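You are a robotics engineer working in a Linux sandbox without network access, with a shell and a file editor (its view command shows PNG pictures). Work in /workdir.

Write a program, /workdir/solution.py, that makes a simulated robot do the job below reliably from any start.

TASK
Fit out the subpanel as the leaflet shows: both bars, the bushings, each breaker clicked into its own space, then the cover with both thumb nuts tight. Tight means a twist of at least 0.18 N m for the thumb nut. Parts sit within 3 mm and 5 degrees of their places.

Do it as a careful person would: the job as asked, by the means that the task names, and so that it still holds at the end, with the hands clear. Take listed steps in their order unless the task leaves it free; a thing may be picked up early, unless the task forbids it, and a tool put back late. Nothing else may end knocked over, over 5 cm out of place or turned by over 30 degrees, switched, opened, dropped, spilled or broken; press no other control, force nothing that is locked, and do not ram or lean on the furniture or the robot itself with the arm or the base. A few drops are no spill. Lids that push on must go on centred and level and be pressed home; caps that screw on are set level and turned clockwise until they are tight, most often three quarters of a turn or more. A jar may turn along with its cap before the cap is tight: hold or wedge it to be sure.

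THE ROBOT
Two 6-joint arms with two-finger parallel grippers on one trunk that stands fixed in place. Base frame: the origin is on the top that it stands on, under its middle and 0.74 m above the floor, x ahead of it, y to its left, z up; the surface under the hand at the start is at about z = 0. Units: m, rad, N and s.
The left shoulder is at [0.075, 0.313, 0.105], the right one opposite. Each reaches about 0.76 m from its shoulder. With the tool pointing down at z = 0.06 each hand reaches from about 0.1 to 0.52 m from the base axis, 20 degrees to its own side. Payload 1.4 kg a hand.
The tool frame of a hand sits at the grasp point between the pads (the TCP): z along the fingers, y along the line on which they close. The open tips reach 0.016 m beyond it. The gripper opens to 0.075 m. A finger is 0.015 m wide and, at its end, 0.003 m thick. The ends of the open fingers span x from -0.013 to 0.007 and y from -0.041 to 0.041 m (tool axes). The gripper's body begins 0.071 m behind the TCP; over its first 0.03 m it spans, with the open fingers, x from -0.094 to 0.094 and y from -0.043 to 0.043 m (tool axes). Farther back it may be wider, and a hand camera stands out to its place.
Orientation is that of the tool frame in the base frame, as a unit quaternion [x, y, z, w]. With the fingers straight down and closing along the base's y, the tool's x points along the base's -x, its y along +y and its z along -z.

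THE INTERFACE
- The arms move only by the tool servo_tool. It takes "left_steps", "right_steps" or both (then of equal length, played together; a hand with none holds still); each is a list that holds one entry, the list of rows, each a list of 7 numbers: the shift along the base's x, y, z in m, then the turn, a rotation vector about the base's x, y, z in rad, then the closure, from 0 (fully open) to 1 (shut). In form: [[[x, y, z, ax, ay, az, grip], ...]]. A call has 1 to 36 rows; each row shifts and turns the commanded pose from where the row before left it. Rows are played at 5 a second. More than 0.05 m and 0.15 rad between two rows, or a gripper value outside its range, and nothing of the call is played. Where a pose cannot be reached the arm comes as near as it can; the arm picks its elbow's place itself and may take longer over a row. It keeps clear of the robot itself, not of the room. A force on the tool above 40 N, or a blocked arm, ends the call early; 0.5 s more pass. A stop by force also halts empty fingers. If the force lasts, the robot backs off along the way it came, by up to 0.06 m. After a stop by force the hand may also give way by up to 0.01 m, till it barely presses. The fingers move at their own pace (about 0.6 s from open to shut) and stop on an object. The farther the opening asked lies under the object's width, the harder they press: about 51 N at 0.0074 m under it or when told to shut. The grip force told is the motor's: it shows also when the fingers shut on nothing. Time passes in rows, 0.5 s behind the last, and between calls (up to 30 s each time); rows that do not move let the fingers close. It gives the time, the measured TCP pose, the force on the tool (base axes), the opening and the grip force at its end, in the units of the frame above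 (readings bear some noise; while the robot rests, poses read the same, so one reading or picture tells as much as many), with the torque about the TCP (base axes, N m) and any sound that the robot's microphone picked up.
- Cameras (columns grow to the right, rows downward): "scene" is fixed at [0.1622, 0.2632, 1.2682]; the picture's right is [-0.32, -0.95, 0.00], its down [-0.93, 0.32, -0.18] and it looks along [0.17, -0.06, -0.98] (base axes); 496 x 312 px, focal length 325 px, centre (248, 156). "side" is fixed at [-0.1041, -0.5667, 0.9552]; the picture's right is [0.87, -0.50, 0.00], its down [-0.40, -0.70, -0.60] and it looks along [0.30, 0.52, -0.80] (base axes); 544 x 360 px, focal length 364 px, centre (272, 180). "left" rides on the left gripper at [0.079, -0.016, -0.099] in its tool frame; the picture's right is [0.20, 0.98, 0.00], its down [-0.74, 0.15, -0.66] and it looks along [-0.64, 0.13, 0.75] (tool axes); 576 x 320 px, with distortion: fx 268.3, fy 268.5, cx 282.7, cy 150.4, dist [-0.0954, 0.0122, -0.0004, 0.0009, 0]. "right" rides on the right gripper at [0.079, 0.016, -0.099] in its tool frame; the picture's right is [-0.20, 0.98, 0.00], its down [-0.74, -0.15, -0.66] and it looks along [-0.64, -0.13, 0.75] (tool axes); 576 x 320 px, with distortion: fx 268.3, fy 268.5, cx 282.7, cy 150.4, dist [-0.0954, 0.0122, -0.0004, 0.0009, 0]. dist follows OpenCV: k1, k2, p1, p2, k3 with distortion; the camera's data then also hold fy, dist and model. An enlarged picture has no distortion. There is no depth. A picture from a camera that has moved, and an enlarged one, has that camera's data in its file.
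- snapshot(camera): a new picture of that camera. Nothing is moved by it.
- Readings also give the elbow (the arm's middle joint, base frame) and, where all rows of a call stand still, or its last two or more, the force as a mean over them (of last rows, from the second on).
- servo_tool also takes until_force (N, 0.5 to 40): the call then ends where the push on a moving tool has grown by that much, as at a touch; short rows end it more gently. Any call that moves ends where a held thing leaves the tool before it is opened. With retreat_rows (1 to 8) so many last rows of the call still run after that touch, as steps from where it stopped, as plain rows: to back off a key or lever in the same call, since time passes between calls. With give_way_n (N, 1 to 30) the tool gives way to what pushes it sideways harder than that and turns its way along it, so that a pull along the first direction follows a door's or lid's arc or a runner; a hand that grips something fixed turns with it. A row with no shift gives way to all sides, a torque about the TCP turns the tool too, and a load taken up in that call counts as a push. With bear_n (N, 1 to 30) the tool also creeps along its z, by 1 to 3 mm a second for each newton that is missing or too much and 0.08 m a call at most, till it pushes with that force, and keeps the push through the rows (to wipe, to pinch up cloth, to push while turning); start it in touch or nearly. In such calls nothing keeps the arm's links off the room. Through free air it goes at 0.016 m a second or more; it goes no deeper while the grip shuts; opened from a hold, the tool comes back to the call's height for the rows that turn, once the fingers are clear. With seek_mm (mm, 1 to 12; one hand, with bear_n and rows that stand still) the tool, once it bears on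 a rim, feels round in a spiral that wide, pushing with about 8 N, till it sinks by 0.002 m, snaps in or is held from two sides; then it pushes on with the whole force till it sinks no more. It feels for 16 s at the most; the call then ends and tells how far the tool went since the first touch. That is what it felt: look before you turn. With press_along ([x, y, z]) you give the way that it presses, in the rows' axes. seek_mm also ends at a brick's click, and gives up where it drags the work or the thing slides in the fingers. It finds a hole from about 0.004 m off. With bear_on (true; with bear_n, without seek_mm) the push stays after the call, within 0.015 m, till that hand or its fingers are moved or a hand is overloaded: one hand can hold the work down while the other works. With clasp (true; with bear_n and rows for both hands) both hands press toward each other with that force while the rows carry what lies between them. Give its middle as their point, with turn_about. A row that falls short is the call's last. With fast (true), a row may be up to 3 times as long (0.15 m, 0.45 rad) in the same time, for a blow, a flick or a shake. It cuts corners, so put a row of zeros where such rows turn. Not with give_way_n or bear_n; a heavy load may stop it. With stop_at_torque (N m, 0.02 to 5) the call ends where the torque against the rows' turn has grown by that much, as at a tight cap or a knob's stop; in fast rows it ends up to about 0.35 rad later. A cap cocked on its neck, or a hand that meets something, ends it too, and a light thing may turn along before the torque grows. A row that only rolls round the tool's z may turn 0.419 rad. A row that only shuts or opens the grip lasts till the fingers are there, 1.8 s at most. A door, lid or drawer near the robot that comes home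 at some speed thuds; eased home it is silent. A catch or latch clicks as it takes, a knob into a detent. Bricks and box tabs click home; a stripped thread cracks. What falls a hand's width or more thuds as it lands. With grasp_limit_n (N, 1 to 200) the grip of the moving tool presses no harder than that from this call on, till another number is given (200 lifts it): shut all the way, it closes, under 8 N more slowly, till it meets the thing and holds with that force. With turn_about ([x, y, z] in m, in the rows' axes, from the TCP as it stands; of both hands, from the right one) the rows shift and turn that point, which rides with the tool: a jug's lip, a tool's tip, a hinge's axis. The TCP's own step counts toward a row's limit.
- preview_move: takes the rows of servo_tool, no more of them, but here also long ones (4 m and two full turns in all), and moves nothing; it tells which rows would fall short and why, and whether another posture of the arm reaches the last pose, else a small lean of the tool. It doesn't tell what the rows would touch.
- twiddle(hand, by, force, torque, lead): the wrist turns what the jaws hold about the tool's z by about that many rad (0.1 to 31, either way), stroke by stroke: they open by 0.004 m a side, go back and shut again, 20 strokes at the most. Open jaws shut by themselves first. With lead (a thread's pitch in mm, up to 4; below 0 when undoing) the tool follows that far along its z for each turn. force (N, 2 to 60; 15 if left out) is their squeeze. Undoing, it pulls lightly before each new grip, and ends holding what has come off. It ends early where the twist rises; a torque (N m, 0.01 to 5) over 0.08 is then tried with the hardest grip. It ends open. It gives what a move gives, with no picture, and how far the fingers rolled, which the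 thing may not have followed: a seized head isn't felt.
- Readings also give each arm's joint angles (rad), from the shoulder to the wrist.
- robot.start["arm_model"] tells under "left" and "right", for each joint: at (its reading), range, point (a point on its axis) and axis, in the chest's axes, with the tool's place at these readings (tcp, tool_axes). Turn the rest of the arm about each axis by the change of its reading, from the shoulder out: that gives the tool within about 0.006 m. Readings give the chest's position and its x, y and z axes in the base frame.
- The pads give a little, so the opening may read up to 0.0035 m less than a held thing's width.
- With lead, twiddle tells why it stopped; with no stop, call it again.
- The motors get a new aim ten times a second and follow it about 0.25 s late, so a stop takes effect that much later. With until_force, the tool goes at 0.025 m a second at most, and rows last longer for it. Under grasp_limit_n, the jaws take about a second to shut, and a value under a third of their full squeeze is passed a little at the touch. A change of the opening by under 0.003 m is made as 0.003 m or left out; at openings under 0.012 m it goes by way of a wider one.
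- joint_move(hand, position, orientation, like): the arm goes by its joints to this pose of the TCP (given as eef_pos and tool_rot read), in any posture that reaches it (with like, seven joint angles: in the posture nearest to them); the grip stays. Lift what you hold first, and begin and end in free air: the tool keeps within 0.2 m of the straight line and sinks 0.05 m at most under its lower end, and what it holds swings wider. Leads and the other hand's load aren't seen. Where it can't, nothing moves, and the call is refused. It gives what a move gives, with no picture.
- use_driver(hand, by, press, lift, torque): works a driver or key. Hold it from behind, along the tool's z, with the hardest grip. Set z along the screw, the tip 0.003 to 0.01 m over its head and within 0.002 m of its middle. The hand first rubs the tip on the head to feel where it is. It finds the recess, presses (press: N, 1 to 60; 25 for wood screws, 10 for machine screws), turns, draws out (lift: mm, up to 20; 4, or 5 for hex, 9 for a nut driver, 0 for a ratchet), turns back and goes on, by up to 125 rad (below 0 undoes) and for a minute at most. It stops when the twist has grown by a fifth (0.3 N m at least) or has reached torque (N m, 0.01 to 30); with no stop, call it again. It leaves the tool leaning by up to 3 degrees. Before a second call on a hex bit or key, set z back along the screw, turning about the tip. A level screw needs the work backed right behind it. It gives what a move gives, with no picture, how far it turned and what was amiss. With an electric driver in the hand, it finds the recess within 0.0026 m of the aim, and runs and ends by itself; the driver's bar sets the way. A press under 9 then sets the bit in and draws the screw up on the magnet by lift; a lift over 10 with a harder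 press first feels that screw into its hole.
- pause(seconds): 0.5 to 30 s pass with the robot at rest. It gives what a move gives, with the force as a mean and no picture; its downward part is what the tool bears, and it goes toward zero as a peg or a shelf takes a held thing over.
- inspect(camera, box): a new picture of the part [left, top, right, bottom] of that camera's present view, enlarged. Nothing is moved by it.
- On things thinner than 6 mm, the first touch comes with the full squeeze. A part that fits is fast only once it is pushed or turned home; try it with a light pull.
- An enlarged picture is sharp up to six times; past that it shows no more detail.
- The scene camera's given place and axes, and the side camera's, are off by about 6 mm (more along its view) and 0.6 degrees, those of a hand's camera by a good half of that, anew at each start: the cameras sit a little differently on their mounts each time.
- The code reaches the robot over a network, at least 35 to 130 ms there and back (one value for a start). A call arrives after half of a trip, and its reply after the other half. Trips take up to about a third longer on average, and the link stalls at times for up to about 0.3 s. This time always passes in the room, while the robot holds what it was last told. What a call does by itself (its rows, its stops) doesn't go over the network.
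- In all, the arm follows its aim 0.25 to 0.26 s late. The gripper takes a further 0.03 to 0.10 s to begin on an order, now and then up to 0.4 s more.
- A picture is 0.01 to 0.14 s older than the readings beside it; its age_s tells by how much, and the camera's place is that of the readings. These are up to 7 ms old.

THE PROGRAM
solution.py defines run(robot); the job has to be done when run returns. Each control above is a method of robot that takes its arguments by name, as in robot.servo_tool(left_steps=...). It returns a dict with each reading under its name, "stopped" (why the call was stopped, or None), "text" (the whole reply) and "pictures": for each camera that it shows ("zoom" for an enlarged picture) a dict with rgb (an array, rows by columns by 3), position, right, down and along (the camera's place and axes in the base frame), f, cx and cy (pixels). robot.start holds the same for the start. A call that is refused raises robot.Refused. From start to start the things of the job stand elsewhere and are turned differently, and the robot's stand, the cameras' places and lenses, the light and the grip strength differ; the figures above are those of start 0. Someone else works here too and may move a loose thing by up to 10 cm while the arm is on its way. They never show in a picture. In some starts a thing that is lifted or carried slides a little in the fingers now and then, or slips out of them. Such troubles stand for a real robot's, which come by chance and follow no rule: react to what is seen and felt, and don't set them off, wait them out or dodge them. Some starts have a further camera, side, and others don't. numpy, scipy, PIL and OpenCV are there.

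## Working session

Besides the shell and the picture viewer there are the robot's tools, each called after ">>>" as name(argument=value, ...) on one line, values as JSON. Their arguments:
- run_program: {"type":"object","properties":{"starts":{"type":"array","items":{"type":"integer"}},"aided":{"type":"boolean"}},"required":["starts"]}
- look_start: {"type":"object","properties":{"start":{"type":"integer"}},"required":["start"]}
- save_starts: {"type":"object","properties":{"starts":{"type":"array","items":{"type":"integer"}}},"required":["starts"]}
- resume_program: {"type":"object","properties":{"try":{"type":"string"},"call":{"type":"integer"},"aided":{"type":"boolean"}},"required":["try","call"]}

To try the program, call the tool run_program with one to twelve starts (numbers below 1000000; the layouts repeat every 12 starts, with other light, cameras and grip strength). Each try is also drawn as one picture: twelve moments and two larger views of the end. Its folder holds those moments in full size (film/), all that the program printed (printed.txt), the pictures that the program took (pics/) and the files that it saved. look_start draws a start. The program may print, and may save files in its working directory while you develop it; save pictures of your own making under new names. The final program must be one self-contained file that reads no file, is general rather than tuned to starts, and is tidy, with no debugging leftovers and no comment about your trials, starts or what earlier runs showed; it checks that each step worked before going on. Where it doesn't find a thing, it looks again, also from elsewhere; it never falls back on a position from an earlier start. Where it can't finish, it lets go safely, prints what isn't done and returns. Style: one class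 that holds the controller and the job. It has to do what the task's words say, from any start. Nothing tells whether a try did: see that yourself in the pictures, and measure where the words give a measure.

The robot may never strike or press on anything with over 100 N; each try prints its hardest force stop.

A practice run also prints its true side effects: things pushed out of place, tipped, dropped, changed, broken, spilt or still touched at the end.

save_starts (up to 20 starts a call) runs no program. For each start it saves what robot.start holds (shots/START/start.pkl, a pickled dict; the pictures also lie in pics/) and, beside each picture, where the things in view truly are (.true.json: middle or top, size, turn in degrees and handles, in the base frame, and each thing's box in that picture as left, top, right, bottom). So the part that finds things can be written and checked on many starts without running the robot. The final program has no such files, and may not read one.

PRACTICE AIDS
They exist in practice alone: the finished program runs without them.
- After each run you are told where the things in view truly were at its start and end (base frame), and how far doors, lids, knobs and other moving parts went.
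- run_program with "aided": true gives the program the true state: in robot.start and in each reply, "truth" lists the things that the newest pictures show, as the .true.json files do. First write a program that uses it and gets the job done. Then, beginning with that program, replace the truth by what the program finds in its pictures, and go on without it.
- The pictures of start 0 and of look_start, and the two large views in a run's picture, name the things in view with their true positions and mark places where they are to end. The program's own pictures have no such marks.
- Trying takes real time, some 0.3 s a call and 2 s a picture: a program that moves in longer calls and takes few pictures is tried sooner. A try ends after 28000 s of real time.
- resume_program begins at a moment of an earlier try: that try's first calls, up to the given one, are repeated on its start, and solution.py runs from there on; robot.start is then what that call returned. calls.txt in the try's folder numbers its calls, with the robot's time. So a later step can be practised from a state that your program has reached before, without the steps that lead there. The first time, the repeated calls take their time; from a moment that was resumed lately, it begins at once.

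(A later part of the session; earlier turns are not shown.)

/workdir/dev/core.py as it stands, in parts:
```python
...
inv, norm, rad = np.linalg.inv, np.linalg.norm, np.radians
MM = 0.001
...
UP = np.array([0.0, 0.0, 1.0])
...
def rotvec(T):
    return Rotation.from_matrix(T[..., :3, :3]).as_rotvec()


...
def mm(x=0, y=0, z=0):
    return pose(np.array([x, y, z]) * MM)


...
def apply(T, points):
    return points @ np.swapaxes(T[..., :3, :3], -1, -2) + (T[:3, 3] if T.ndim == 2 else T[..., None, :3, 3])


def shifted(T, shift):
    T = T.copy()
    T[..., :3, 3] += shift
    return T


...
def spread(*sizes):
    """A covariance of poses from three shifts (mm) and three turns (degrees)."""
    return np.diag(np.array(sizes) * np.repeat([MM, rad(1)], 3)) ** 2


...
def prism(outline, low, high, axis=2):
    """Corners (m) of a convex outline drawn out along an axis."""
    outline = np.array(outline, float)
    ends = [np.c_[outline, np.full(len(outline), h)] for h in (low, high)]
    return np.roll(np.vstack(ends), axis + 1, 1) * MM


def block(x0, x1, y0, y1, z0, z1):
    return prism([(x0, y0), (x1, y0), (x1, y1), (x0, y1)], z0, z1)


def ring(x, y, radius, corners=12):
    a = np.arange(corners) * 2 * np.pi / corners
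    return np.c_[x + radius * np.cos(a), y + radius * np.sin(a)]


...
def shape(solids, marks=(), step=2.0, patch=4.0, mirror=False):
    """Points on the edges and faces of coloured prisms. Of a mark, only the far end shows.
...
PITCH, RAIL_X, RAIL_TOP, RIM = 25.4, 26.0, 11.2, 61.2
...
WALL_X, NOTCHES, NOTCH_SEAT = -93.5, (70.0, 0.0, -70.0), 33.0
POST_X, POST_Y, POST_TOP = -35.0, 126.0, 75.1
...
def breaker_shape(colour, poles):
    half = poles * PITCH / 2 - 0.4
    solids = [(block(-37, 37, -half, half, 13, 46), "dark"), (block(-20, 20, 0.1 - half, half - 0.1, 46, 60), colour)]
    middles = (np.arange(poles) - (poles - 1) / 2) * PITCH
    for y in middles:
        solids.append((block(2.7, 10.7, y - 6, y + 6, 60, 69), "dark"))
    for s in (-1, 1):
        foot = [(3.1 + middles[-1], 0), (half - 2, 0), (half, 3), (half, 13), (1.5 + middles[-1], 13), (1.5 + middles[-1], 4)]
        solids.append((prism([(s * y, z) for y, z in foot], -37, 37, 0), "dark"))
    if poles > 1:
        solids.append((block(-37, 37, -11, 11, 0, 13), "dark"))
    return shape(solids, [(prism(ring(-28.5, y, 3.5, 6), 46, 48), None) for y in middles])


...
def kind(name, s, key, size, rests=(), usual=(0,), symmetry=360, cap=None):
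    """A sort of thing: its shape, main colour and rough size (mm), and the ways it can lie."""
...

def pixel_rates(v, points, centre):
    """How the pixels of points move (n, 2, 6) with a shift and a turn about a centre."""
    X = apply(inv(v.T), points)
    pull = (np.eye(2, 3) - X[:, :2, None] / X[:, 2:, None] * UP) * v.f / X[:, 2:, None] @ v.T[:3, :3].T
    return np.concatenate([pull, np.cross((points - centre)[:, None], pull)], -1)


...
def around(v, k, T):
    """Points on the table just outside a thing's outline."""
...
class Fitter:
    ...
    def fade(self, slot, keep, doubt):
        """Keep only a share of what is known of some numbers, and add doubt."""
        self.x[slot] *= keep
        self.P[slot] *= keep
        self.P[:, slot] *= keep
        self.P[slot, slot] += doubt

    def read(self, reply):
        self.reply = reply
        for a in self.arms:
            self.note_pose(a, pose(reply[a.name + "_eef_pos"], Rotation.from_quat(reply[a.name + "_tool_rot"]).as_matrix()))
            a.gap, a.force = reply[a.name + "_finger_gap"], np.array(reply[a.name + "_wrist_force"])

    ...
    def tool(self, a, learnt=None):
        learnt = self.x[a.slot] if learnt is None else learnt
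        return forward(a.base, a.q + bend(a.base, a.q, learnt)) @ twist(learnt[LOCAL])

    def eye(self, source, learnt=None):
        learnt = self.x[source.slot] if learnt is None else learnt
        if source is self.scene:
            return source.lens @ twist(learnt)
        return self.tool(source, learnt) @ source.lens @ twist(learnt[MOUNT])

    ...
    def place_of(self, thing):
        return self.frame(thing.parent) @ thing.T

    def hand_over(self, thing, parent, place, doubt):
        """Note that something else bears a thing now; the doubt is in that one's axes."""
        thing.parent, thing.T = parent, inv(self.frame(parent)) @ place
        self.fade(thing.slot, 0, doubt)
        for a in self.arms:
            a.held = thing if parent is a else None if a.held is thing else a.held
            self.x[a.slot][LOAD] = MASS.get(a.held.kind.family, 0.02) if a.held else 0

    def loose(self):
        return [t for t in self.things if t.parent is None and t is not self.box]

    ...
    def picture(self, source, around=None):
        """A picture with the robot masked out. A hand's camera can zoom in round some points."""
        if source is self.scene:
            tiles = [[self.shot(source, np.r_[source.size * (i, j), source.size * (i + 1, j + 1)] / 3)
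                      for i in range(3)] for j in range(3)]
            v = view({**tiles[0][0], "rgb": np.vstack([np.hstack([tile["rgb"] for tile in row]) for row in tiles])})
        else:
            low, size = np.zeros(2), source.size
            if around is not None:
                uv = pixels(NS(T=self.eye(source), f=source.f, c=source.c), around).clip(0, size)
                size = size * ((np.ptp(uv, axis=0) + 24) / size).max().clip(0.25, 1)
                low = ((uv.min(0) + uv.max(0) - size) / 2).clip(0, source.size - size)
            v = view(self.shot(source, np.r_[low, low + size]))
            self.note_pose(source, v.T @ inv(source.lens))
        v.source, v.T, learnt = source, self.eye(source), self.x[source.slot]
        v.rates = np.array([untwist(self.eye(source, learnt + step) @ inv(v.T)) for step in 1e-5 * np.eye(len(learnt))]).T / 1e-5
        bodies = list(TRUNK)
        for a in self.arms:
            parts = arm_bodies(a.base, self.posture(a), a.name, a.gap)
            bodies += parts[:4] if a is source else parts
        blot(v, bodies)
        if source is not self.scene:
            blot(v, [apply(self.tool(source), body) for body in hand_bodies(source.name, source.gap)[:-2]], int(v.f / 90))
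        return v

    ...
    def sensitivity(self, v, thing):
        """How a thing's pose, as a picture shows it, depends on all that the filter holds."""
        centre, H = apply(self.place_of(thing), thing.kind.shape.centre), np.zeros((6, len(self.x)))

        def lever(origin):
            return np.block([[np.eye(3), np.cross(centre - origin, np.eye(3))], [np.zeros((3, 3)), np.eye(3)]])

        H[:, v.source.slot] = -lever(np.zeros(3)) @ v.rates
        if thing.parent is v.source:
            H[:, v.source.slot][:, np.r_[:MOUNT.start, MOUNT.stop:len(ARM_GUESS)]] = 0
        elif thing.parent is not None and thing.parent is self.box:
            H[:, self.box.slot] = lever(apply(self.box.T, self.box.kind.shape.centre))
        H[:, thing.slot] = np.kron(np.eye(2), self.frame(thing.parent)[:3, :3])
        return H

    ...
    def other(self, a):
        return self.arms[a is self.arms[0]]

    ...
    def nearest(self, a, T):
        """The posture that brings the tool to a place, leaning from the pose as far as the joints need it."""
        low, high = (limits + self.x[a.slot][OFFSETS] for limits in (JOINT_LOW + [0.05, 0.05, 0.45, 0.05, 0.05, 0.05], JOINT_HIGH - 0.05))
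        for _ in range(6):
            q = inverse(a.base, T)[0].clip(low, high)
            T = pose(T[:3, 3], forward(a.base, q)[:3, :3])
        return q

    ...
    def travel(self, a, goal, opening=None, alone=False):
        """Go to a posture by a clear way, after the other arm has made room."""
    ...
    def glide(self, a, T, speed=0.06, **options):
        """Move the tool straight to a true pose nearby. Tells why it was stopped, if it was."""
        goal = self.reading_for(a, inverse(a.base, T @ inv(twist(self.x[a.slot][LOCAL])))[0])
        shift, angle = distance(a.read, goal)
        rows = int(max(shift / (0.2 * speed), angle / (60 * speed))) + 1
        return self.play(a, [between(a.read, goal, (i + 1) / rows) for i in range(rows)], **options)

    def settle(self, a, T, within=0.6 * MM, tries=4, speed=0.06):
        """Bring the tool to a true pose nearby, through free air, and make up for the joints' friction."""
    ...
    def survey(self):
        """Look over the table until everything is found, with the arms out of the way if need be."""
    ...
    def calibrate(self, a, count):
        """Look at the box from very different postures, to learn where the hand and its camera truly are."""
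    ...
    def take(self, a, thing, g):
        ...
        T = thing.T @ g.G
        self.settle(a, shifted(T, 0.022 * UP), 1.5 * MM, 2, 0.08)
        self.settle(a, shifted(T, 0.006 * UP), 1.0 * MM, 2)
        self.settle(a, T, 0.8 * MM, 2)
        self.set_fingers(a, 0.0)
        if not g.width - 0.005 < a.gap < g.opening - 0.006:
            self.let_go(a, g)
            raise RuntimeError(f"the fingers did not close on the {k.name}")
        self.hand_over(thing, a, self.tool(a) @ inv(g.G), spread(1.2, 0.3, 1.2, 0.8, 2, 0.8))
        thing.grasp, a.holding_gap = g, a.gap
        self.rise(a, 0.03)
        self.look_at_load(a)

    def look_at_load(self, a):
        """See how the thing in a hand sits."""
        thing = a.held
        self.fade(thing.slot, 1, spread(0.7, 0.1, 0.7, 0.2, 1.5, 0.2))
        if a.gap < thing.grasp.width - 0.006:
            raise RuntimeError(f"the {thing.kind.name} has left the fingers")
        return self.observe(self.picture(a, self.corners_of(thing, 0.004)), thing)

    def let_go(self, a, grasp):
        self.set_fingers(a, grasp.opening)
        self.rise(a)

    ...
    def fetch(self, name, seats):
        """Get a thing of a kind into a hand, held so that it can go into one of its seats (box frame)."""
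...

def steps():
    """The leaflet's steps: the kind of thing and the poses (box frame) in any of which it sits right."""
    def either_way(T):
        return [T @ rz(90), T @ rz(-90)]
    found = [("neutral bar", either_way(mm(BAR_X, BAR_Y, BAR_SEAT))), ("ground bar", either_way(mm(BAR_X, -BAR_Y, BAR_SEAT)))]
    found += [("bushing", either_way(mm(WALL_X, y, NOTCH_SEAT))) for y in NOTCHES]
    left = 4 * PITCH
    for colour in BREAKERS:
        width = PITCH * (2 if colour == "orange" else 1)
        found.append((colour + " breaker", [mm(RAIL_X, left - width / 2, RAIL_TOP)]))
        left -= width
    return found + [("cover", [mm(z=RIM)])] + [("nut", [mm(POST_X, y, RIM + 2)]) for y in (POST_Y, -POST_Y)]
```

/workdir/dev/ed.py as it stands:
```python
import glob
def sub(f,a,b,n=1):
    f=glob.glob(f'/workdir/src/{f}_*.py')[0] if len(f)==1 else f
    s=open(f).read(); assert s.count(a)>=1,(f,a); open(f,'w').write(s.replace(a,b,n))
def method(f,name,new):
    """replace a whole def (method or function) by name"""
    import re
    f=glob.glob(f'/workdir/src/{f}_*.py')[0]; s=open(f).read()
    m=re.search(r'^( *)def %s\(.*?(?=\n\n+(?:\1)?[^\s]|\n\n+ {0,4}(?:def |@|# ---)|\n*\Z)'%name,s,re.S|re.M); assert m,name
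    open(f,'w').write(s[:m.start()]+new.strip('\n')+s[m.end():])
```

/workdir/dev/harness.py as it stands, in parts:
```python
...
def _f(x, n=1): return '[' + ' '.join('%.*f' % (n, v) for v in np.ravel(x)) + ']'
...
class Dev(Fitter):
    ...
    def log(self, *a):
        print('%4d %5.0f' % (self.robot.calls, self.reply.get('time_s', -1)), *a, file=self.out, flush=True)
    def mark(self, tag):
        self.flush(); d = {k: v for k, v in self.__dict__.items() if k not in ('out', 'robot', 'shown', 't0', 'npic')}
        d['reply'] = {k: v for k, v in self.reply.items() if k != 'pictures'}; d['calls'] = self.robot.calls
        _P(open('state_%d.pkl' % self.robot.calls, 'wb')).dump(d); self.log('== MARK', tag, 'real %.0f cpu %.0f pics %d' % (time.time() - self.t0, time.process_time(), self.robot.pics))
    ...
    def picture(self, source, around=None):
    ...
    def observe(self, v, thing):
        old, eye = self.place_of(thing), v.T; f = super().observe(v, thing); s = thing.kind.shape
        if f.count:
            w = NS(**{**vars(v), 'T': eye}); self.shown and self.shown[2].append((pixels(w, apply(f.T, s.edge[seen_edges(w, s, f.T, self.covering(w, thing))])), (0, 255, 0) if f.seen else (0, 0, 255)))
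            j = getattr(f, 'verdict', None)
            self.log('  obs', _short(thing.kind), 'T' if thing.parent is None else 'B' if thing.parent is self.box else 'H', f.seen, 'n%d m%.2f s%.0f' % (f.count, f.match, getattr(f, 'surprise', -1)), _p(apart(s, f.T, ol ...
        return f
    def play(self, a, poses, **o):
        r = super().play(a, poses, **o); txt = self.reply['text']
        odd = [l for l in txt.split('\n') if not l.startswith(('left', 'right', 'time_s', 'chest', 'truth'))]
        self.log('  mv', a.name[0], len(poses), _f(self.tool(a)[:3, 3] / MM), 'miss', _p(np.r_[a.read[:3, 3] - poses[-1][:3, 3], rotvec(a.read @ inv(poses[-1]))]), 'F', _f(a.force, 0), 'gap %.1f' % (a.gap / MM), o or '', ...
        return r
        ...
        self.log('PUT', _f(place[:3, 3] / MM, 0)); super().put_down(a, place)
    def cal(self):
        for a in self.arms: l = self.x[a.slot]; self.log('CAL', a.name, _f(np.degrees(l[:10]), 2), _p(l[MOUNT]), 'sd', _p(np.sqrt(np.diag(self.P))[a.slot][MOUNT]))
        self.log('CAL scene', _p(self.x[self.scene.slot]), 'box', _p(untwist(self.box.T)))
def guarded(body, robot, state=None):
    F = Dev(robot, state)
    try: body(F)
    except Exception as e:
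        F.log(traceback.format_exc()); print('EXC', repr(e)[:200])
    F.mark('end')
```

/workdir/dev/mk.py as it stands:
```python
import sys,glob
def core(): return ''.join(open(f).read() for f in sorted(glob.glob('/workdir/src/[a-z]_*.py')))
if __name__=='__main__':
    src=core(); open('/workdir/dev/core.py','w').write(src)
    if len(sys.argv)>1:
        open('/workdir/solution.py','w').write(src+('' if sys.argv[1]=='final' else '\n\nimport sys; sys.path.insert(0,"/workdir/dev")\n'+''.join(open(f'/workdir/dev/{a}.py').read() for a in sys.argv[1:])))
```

```bash
cd /workdir/runs/011_start13; grep -v " obs \|PIC" log.txt | cut -c7-330 | sed 's/  mv r//; s/gap [-0-9.]*//'
```

```text
 110   mv l 21 [-28.0 558.0 259.6] miss [0.5 -1.1 1.0][-0.2 -0.7 -0.1] F [0 0 1]    
 111  1 [-25.4 -561.5 257.6] miss [-0.2 0.0 -0.1][-0.1 -0.1 -0.1] F [0 1 0]    
 115  15 [270.4 -468.9 63.6] miss [0.4 1.1 2.6][0.0 0.0 -0.2] F [-1 -0 -1]    
 115 --- free air
 116  2 [269.6 -468.1 47.7] miss [-0.5 0.9 0.4][0.0 0.1 0.2] F [-1 -0 0]    
 117  1 [269.5 -468.0 47.7] miss [-0.1 0.1 0.0][-0.0 0.0 -0.0] F [0 -0 1]    
 118  2 [270.1 -468.9 61.1] miss [0.6 -0.9 -2.6][-0.0 -0.0 -0.1] F [-0 -0 -1]    
 119  1 [270.2 -468.9 61.1] miss [0.1 0.0 0.0][-0.0 -0.1 -0.0] F [0 0 -1]    
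 120  5 [270.2 -469.4 47.3] miss [-0.1 -0.4 2.2][0.0 0.1 -0.0] F [1 0 1]    
 121  1 [270.2 -469.4 47.3] miss [0.0 0.0 0.0][-0.0 0.0 -0.0] F [-0 -0 2]    
 123  5 [270.7 -470.2 60.6] miss [0.6 -0.9 -2.7][-0.0 -0.1 -0.1] F [-1 -0 -1]    
 124  1 [270.7 -470.3 60.6] miss [0.0 -0.1 0.0][0.0 0.0 0.0] F [0 -0 -1]    
 124 --- small steps
 124  1 [270.8 -470.3 60.7] miss [-0.4 0.0 0.1][0.0 0.0 0.0] F [1 -0 -1]    
 125  1 [271.0 -469.8 61.7] miss [-0.3 0.5 1.0][-0.1 0.0 0.1] F [-1 1 -1]    
 126  1 [271.8 -469.7 62.1] miss [0.3 0.1 0.4][-0.0 -0.1 0.0] F [-1 -0 -1]    
 127  1 [271.8 -469.8 62.1] miss [-0.5 -0.1 0.0][0.0 0.0 -0.0] F [-1 1 -1]    
 128  1 [272.3 -469.5 62.1] miss [0.0 0.2 0.0][0.0 0.0 0.1] F [-2 1 0]    
 128  1 [272.3 -469.5 62.1] miss [0.5 0.0 0.0][-0.0 -0.1 0.0] F [-0 0 0]    
 129  1 [271.4 -469.8 61.7] miss [-0.4 -0.2 -0.4][0.0 0.1 -0.1] F [0 -0 -1]    
 130  1 [271.4 -469.8 61.8] miss [0.5 0.0 0.1][0.0 0.0 -0.0] F [-0 -1 0]    
 131  1 [270.5 -469.6 61.4] miss [-0.4 0.2 -0.4][0.2 0.2 -0.0] F [2 -1 1]    
 132  1 [270.3 -469.8 61.3] miss [0.3 -0.2 -0.1][-0.0 0.0 -0.0] F [0 -0 0]    
 132  1 [270.3 -469.8 61.3] miss [0.0 -0.5 0.0][-0.0 0.0 -0.0] F [0 -0 0]    
 133  1 [270.2 -468.8 60.8] miss [-0.1 0.5 -0.4][0.0 0.1 -0.0] F [2 -1 0]    
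 134  1 [269.2 -467.9 60.3] miss [-1.0 0.4 -0.5][0.0 0.1 -0.0] F [1 -1 0]    
 135  1 [269.7 -467.1 60.6] miss [0.5 0.3 0.3][0.0 -0.0 0.1] F [0 -1 -1]    
 136  1 [269.9 -467.6 60.9] miss [0.2 0.0 0.2][-0.0 -0.1 -0.1] F [-0 0 -1]    
 136  1 [270.2 -468.4 61.2] miss [0.3 -0.3 0.3][-0.0 -0.1 -0.0] F [-0 1 0]    
 137  1 [270.5 -469.2 61.2] miss [0.3 -0.3 0.0][-0.1 -0.1 0.0] F [-3 1 -1]    
 138  1 [270.5 -469.2 61.3] miss [0.0 0.5 0.1][-0.0 0.0 0.0] F [-0 2 0]    
 138 --- press
 140  4 [270.0 -470.6 19.8] miss [0.0 -0.6 0.8][0.1 -0.1 -0.2] F [0 0 1]    
 140  1 [270.1 -469.9 18.9] miss [0.1 0.1 -0.1][0.1 0.1 -0.1] F [1 0 0]    
 141  2 [269.0 -468.9 16.9] miss [-1.1 1.0 0.0][-0.0 -0.0 0.0] F [1 -1 1]    
 142  2 [269.2 -469.6 15.1] miss [0.1 -0.6 0.2][-0.0 -0.0 0.0] F [1 -0 0]    
 143  2 [268.7 -469.9 14.4] miss [-0.5 -0.3 1.3][-0.0 -0.0 -0.1] F [2 -0 5]    
 144  2 [268.7 -469.7 13.9] miss [0.0 0.2 1.5][0.0 0.0 0.1] F [1 1 11]    
 145  2 [269.1 -469.5 13.7] miss [0.4 0.2 1.8][-0.0 -0.0 0.0] F [3 -2 16]    
 146  2 [268.8 -469.3 13.2] miss [-0.3 0.2 1.5][0.0 0.1 -0.0] F [4 -2 22]    
 147  2 [268.9 -468.4 12.8] miss [0.1 0.9 1.6][0.0 0.0 0.1] F [1 -2 25]    
 148  2 [267.3 -468.1 11.9] miss [-1.6 0.3 1.1][0.3 0.4 -0.2] F [3 -1 26]    
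 149  2 [266.6 -468.0 10.7] miss [-0.7 0.2 0.9][0.0 0.1 -0.0] F [4 -2 30]    
 150  2 [266.5 -467.3 9.3] miss [-0.2 0.7 0.6][0.1 0.1 0.1] F [3 -3 32]    
 151  2 [266.4 -467.1 9.1] miss [-0.1 0.2 1.7][-0.0 -0.1 0.1] F [4 -3 36]    
 152  2 [267.1 -467.8 11.2] miss [0.8 -0.8 -2.9][-0.1 -0.1 -0.1] F [3 -2 26]    
 153  2 [268.8 -469.0 13.4] miss [1.7 -1.2 -2.9][-0.5 -0.6 0.1] F [3 -2 21]    
 154  2 [269.4 -469.0 14.1] miss [0.6 -0.1 -4.3][-0.1 -0.1 0.0] F [1 0 9]    
 155  2 [269.2 -469.1 15.6] miss [-0.2 -0.1 -3.4][0.2 0.2 -0.0] F [-0 -0 0]    
 156  2 [269.4 -469.7 25.5] miss [0.3 -0.6 -0.1][0.0 -0.0 0.1] F [0 0 -0]    
 156 --- until
 159  15 [269.5 -469.3 14.5] miss [0.0 0.4 19.0][0.1 -0.0 0.1] F [0 0 3]  {'until_force': 8} stopped in row 9 (right hand): the force on the tool changed by as much as was asked; the commanded pose now lies on the row's line, as far along as the tool got stopped in row 9 (right hand): the force on the tool cha
 160  3 [269.5 -469.8 14.7] miss [0.0 -0.4 0.2][-0.0 -0.0 -0.1] F [-2 1 0]    
 161  2 [269.7 -470.1 21.5] miss [0.3 -0.4 -3.2][0.0 0.1 -0.0] F [-0 1 -1]    
 161 --- until
 164  25 [269.1 -469.9 14.2] miss [-0.7 0.3 42.7][-0.0 -0.1 0.0] F [0 0 8]  {'until_force': 25} stopped in row 12 (right hand): the force on the tool changed by as much as was asked; the commanded pose now lies on the row's line, as far along as the tool got stopped in row 12 (right hand): the force on the too
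 165  3 [269.2 -470.0 14.3] miss [0.1 -0.1 0.1][-0.0 -0.0 0.0] F [1 -1 8]    
 166  2 [270.2 -470.9 20.4] miss [1.1 -1.0 -3.9][-0.4 -0.0 0.1] F [1 -1 -0]    
 166 --- bear
 167  2 [269.6 -470.0 15.0] miss [-0.7 0.9 2.6][0.1 0.1 -0.0] F [1 -0 -0]    
 170  10 [268.7 -469.8 13.4] miss [-0.9 0.3 -1.6][-0.0 0.0 0.0] F [3 -3 20]  {'bear_n': 20}  
 171  3 [268.7 -469.8 13.4] miss [0.0 0.0 0.0][-0.0 0.0 0.0] F [3 -2 20]    
 172  2 [268.7 -469.7 16.0] miss [0.0 0.0 -7.4][-0.0 0.0 0.0] F [0 0 -0]    
 172 == MARK end real 46 cpu 2 pics 1
```

```bash
cd /workdir/dev; python3 - <<'E'
from ed import *
sub('c','''def pixel_rates(''','''def lever(arm):
    """How a point moves with a shift and a turn about another that lies an arm's length before it."""
    return np.block([[np.eye(3), np.cross(arm, np.eye(3))], [np.zeros((3, 3)), np.eye(3)]])


def pixel_rates(''')
sub('f','''
        def lever(origin):
            return np.block([[np.eye(3), np.cross(centre - origin, np.eye(3))], [np.zeros((3, 3)), np.eye(3)]])

        H[:, v.source.slot] = -lever(np.zeros(3)) @ v.rates''','''        H[:, v.source.slot] = -lever(centre) @ v.rates''')
sub('f','lever(apply(self.box.T, self.box.kind.shape.centre))','lever(centre - apply(self.box.T, self.box.kind.shape.centre))')
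sub('f','''size = size * ((np.ptp(uv, axis=0) + 24) / size).max().clip(0.25, 1)''','''finest = source.f / norm(around.mean(0) - self.eye(source)[:3, 3]) / 3300
                size = size * ((np.ptp(uv, axis=0) + 24) / size).max().clip(min(finest, 1), 1)''')
sub('f','''    def loose(self):''','''    def loosen(self, thing, doubt):
        """Allow for a held thing having shifted and turned about the fingers' pads."""
        L = lever(apply(thing.T, thing.kind.shape.centre) - [0, 0, 0.01])
        self.fade(thing.slot, 1, L @ doubt @ L.T)

    def loose(self):''')
sub('h','''        self.hand_over(thing, a, self.tool(a) @ inv(g.G), spread(1.2, 0.3, 1.2, 0.8, 2, 0.8))
''','''        G = inv(thing.T) @ self.tool(a)
        self.hand_over(thing, a, self.tool(a) @ inv(g.G), spread(*[0.1] * 6))
        self.loosen(thing, spread(1, 0.2, 1, 0.5, 0.8, 0.5))
''')
sub('h','''        G = inv(thing.T) @ self.tool(a)
''','')
sub('h','self.fade(thing.slot, 1, spread(0.7, 0.1, 0.7, 0.2, 1.5, 0.2))','self.loosen(thing, spread(0.4, 0.05, 0.4, 0.1, 0.5, 0.1))')
sub('h','''

def steps():''','''
    # ------------------------------------------------------------ fitting things into the box

    def held_at(self, a, seat, height, aside=0.0):
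        """The tool pose that holds a thing some height (mm) over its seat."""
        return self.box.T @ mm(0, aside, height) @ seat @ inv(a.held.T)

    def sight(self, a):
        """See the box and the thing in the hand in one picture."""
        self.loosen(a.held, spread(0.3, 0.05, 0.3, 0.1, 0.4, 0.1))
        v = self.picture(a)
        return self.observe(v, self.box), self.observe(v, a.held)

    def line_up(self, a, seat, entry):
        """Bring the thing in a hand to just over where it starts to enter its seat."""
        aside = -5 if a.held.kind.family == "breaker" else 0
        self.travel(a, self.nearest(a, self.held_at(a, seat, entry + 25, aside)))
        self.sight(a)
        self.settle(a, self.held_at(a, seat, entry + 6, aside / 2), 1.5 * MM, 2)
        self.settle(a, self.held_at(a, seat, entry + 3), 0.8 * MM, 2)
        self.sight(a)
        self.settle(a, self.held_at(a, seat, entry + 2), 0.4 * MM, 5)

    def misfit(self, thing, seat):
        """How far a thing is from a seat: shift (mm, box axes) and turn (degrees)."""
        T = inv(self.box.T) @ self.place_of(thing)
        return (T[:3, 3] - seat[:3, 3]) / MM, np.degrees(rotvec(T @ inv(seat)))


ENTRY = {"bar": 10, "bushing": RIM - NOTCH_SEAT, "breaker": 11, "cover": POST_TOP - RIM, "nut": POST_TOP - RIM - 2}


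def steps():''')
sub('b','''    return shape(solids, [(prism(ring(-28.5, y, 3.5, 6), 46, 48), None) for y in middles])''','''    return shape(solids, [(prism(ring(-28.5, y, 3.5, 6), 46, 48), None) for y in middles])''')
s=open('harness.py').read()
s=s.replace("'chest', 'truth'))]","'chest', 'truth', 'stopped'))]").replace("o or '', r or '',","o or '', (r or '')[:90],")
s=s.replace("        r = super().play(a, poses, **o);","        r0 = a.read; r = super().play(a, poses, **o); pickle.dump((a.name, r0, np.array(poses[-3:]), a.read, a.force, r, o), open('moves.pkl', 'ab'));")
s=s.replace("    def cal(self):","""    def where(self, thing, seat, tag=''):
        d, r = self.misfit(thing, seat); self.log('  FIT', tag, _f(d), _f(r))
    def cal(self):""")
open('harness.py','w').write(s)
E
cat > x3.py <<'E'
def stepdown(F,a,seat,limit=25):
    th=a.held; h=ENTRY[th.kind.family]+2; F.where(th,seat,'lined')
    for i in range(30):
        d,_=F.misfit(th,seat); step=4 if d[2]>ENTRY[th.kind.family]*0.75+5 else 2
        F.glide(a,F.held_at(a,seat,d[2]-step)); F.where(th,seat)
        if a.force[2]>limit: break
    F.sight(a); F.where(th,seat,'seen')
    F.play(a,[shifted(a.read,a.force[2]/3*MM*UP)])
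    F.hand_over(th,F.box,F.place_of(th),spread(1,1,1.5,1,1,1)); F.let_go(a,th.grasp)
    v=F.picture(a); F.observe(v,F.box); F.observe(v,th); F.where(th,seat,'released')
def body(F):
    F.survey(); F.mark('surveyed')
    near=min(F.arms,key=lambda a:abs(a.base[1]-F.box.T[1,3]))
    F.calibrate(F.other(near),6); F.calibrate(near,8); F.cal(); F.mark('calibrated')
    for n in (0,2,5,6):
        name,seats=steps()[n]
        a,seat=F.fetch(name,seats); F.line_up(a,seat,ENTRY[a.held.kind.family]); F.mark('lined '+name); stepdown(F,a,seat); F.mark('done '+name)
def run(robot): guarded(body,robot)
E
python3 mk.py harness x3
```

```text
(no output)
```

>>> run_program(starts=[31,13], aided=true)

```text
start 31: the program ran to its end; ended at 139 s after 85 calls; force stops 1, the hardest at 60 N; side effects: none; picture: runs/012_start31/film.png
truly, at the start (base frame, m): neutral bar middle [0.46, 0.076, 0.008], turned -77.0 degrees; ground bar middle [0.568, 0.033, 0.008], turned -15.0 degrees; cable bushing middle [0.497, -0.156, 0.013], turned -54.0 degrees; cable bushing middle [0.5, -0.039, 0.013], turned 124.0 degrees; cable bushing middle [0.446, -0.44, 0.013], turned 162.0 degrees; subpanel cover middle [0.271, 0.075, 0.023], turned -63.0 degrees; orange double breaker middle [0.508, -0.564, 0.025], turned 18.0 degrees; yellow breaker middle [0.439, -0.242, 0.012], turned -168.0 degrees; white breaker middle [0.259, -0.498, 0.012], turned 130.0 degrees; blue breaker middle [0.033, -0.527, 0.012], turned -70.0 degrees; yellow breaker middle [0.373, -0.708, 0.012], turned -1.0 degrees; yellow breaker middle [0.401, -0.555, 0.012], turned -179.0 degrees; white breaker middle [0.093, -0.645, 0.012], turned 59.0 degrees; thumb nut middle [0.216,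 -0.83, 0.008], turned 142.0 degrees; thumb nut middle [0.378, -0.79, 0.008], turned 18.0 degrees; leaflet middle [0.655, -0.265, 0.133], turned -92.0 degrees
truly, at the end (base frame, m): neutral bar middle [0.465, 0.081, 0.008], turned -77.0 degrees; ground bar middle [0.568, 0.033, 0.008], turned -15.0 degrees; cable bushing middle [0.497, -0.156, 0.013], turned -54.0 degrees; cable bushing middle [0.5, -0.039, 0.013], turned 124.0 degrees; cable bushing middle [0.446, -0.44, 0.013], turned 162.0 degrees; subpanel cover middle [0.271, 0.075, 0.023], turned -63.0 degrees; orange double breaker middle [0.508, -0.564, 0.025], turned 18.0 degrees; yellow breaker middle [0.439, -0.242, 0.012], turned -168.0 degrees; white breaker middle [0.259, -0.498, 0.012], turned 130.0 degrees; blue breaker middle [0.033, -0.527, 0.012], turned -70.0 degrees; yellow breaker middle [0.373, -0.708, 0.012], turned -1.0 degrees; yellow breaker middle [0.401, -0.555, 0.012], turned -179.0 degrees; white breaker middle [0.093, -0.645, 0.012], turned 59.0 degrees; thumb nut middle [0.216, -0.83, 0.008], turned 142.0 degrees; thumb nut middle [0.378, -0.79, 0.008], turned 18.0 degrees; leaflet middle [0.655, -0.265, 0.133], turned -92.0 degrees
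EXC RuntimeError('the right arm was held up on its way: stopped in row 34 (right hand): the force on the tool passed its limit at 60 N (the readings are from after the stop); the commanded pose is now the

start 13: the program ran to its end; ended at 268 s after 203 calls; force stops 0; side effects: none; picture: runs/012_start13/film.png
truly, at the start (base frame, m): neutral bar middle [0.44, 0.288, 0.008], turned -57.0 degrees; ground bar middle [0.613, 0.47, 0.008], turned 139.0 degrees; cable bushing middle [0.473, 0.183, 0.013], turned 142.0 degrees; cable bushing middle [0.522, -0.051, 0.013], turned 61.0 degrees; cable bushing middle [0.425, 0.155, 0.013], turned -93.0 degrees; subpanel cover middle [0.29, 0.522, 0.019], turned 163.0 degrees; orange double breaker middle [0.315, -0.186, 0.025], turned -23.0 degrees; yellow breaker middle [0.236, -0.352, 0.012], turned -157.0 degrees; white breaker middle [0.44, -0.26, 0.012], turned 21.0 degrees; blue breaker middle [0.131, 0.015, 0.012], turned 39.0 degrees; yellow breaker middle [0.337, -0.294, 0.012], turned 96.0 degrees; yellow breaker middle [0.145, -0.108, 0.012], turned -101.0 degrees; white breaker middle [0.472, 0.064, 0.012], turned 53.0 degrees; thumb nut middle [0.339, -0.101, 0.008], turned 121.0 degrees; thumb nut middle [0.467, -0.026, 0.008], turned 122.0 degrees; cable staple carton middle [0.67, -0.35, 0.035], turned -99.0 degrees
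truly, at the end (base frame, m): neutral bar middle [0.245, 0.209, 0.034], turned -90.0 degrees; ground bar middle [0.613, 0.47, 0.008], turned 139.0 degrees; cable bushing middle [0.201, 0.22, 0.049], turned 90.0 degrees; cable bushing middle [0.522, -0.051, 0.013], turned 61.0 degrees; cable bushing middle [0.425, 0.155, 0.013], turned -93.0 degrees; subpanel cover middle [0.29, 0.522, 0.019], turned 163.0 degrees; orange double breaker middle [0.321, 0.226, 0.047], turned -90.0 degrees; yellow breaker middle [0.236, -0.352, 0.012], turned -157.0 degrees; white breaker middle [0.44, -0.26, 0.012], turned 21.0 degrees; blue breaker middle [0.131, 0.015, 0.012], turned 39.0 degrees; yellow breaker middle [0.337, -0.294, 0.012], turned 96.0 degrees; yellow breaker middle [0.145, -0.108, 0.012], turned -101.0 degrees; white breaker middle [0.472, 0.064, 0.012], turned 53.0 degrees; thumb nut middle [0.339, -0.101, 0.008], turned 121.0 degrees; thumb nut middle [0.467, -0.026, 0.008], turned 122.0 degrees
EXC RuntimeError('a thing is not where it was')
```

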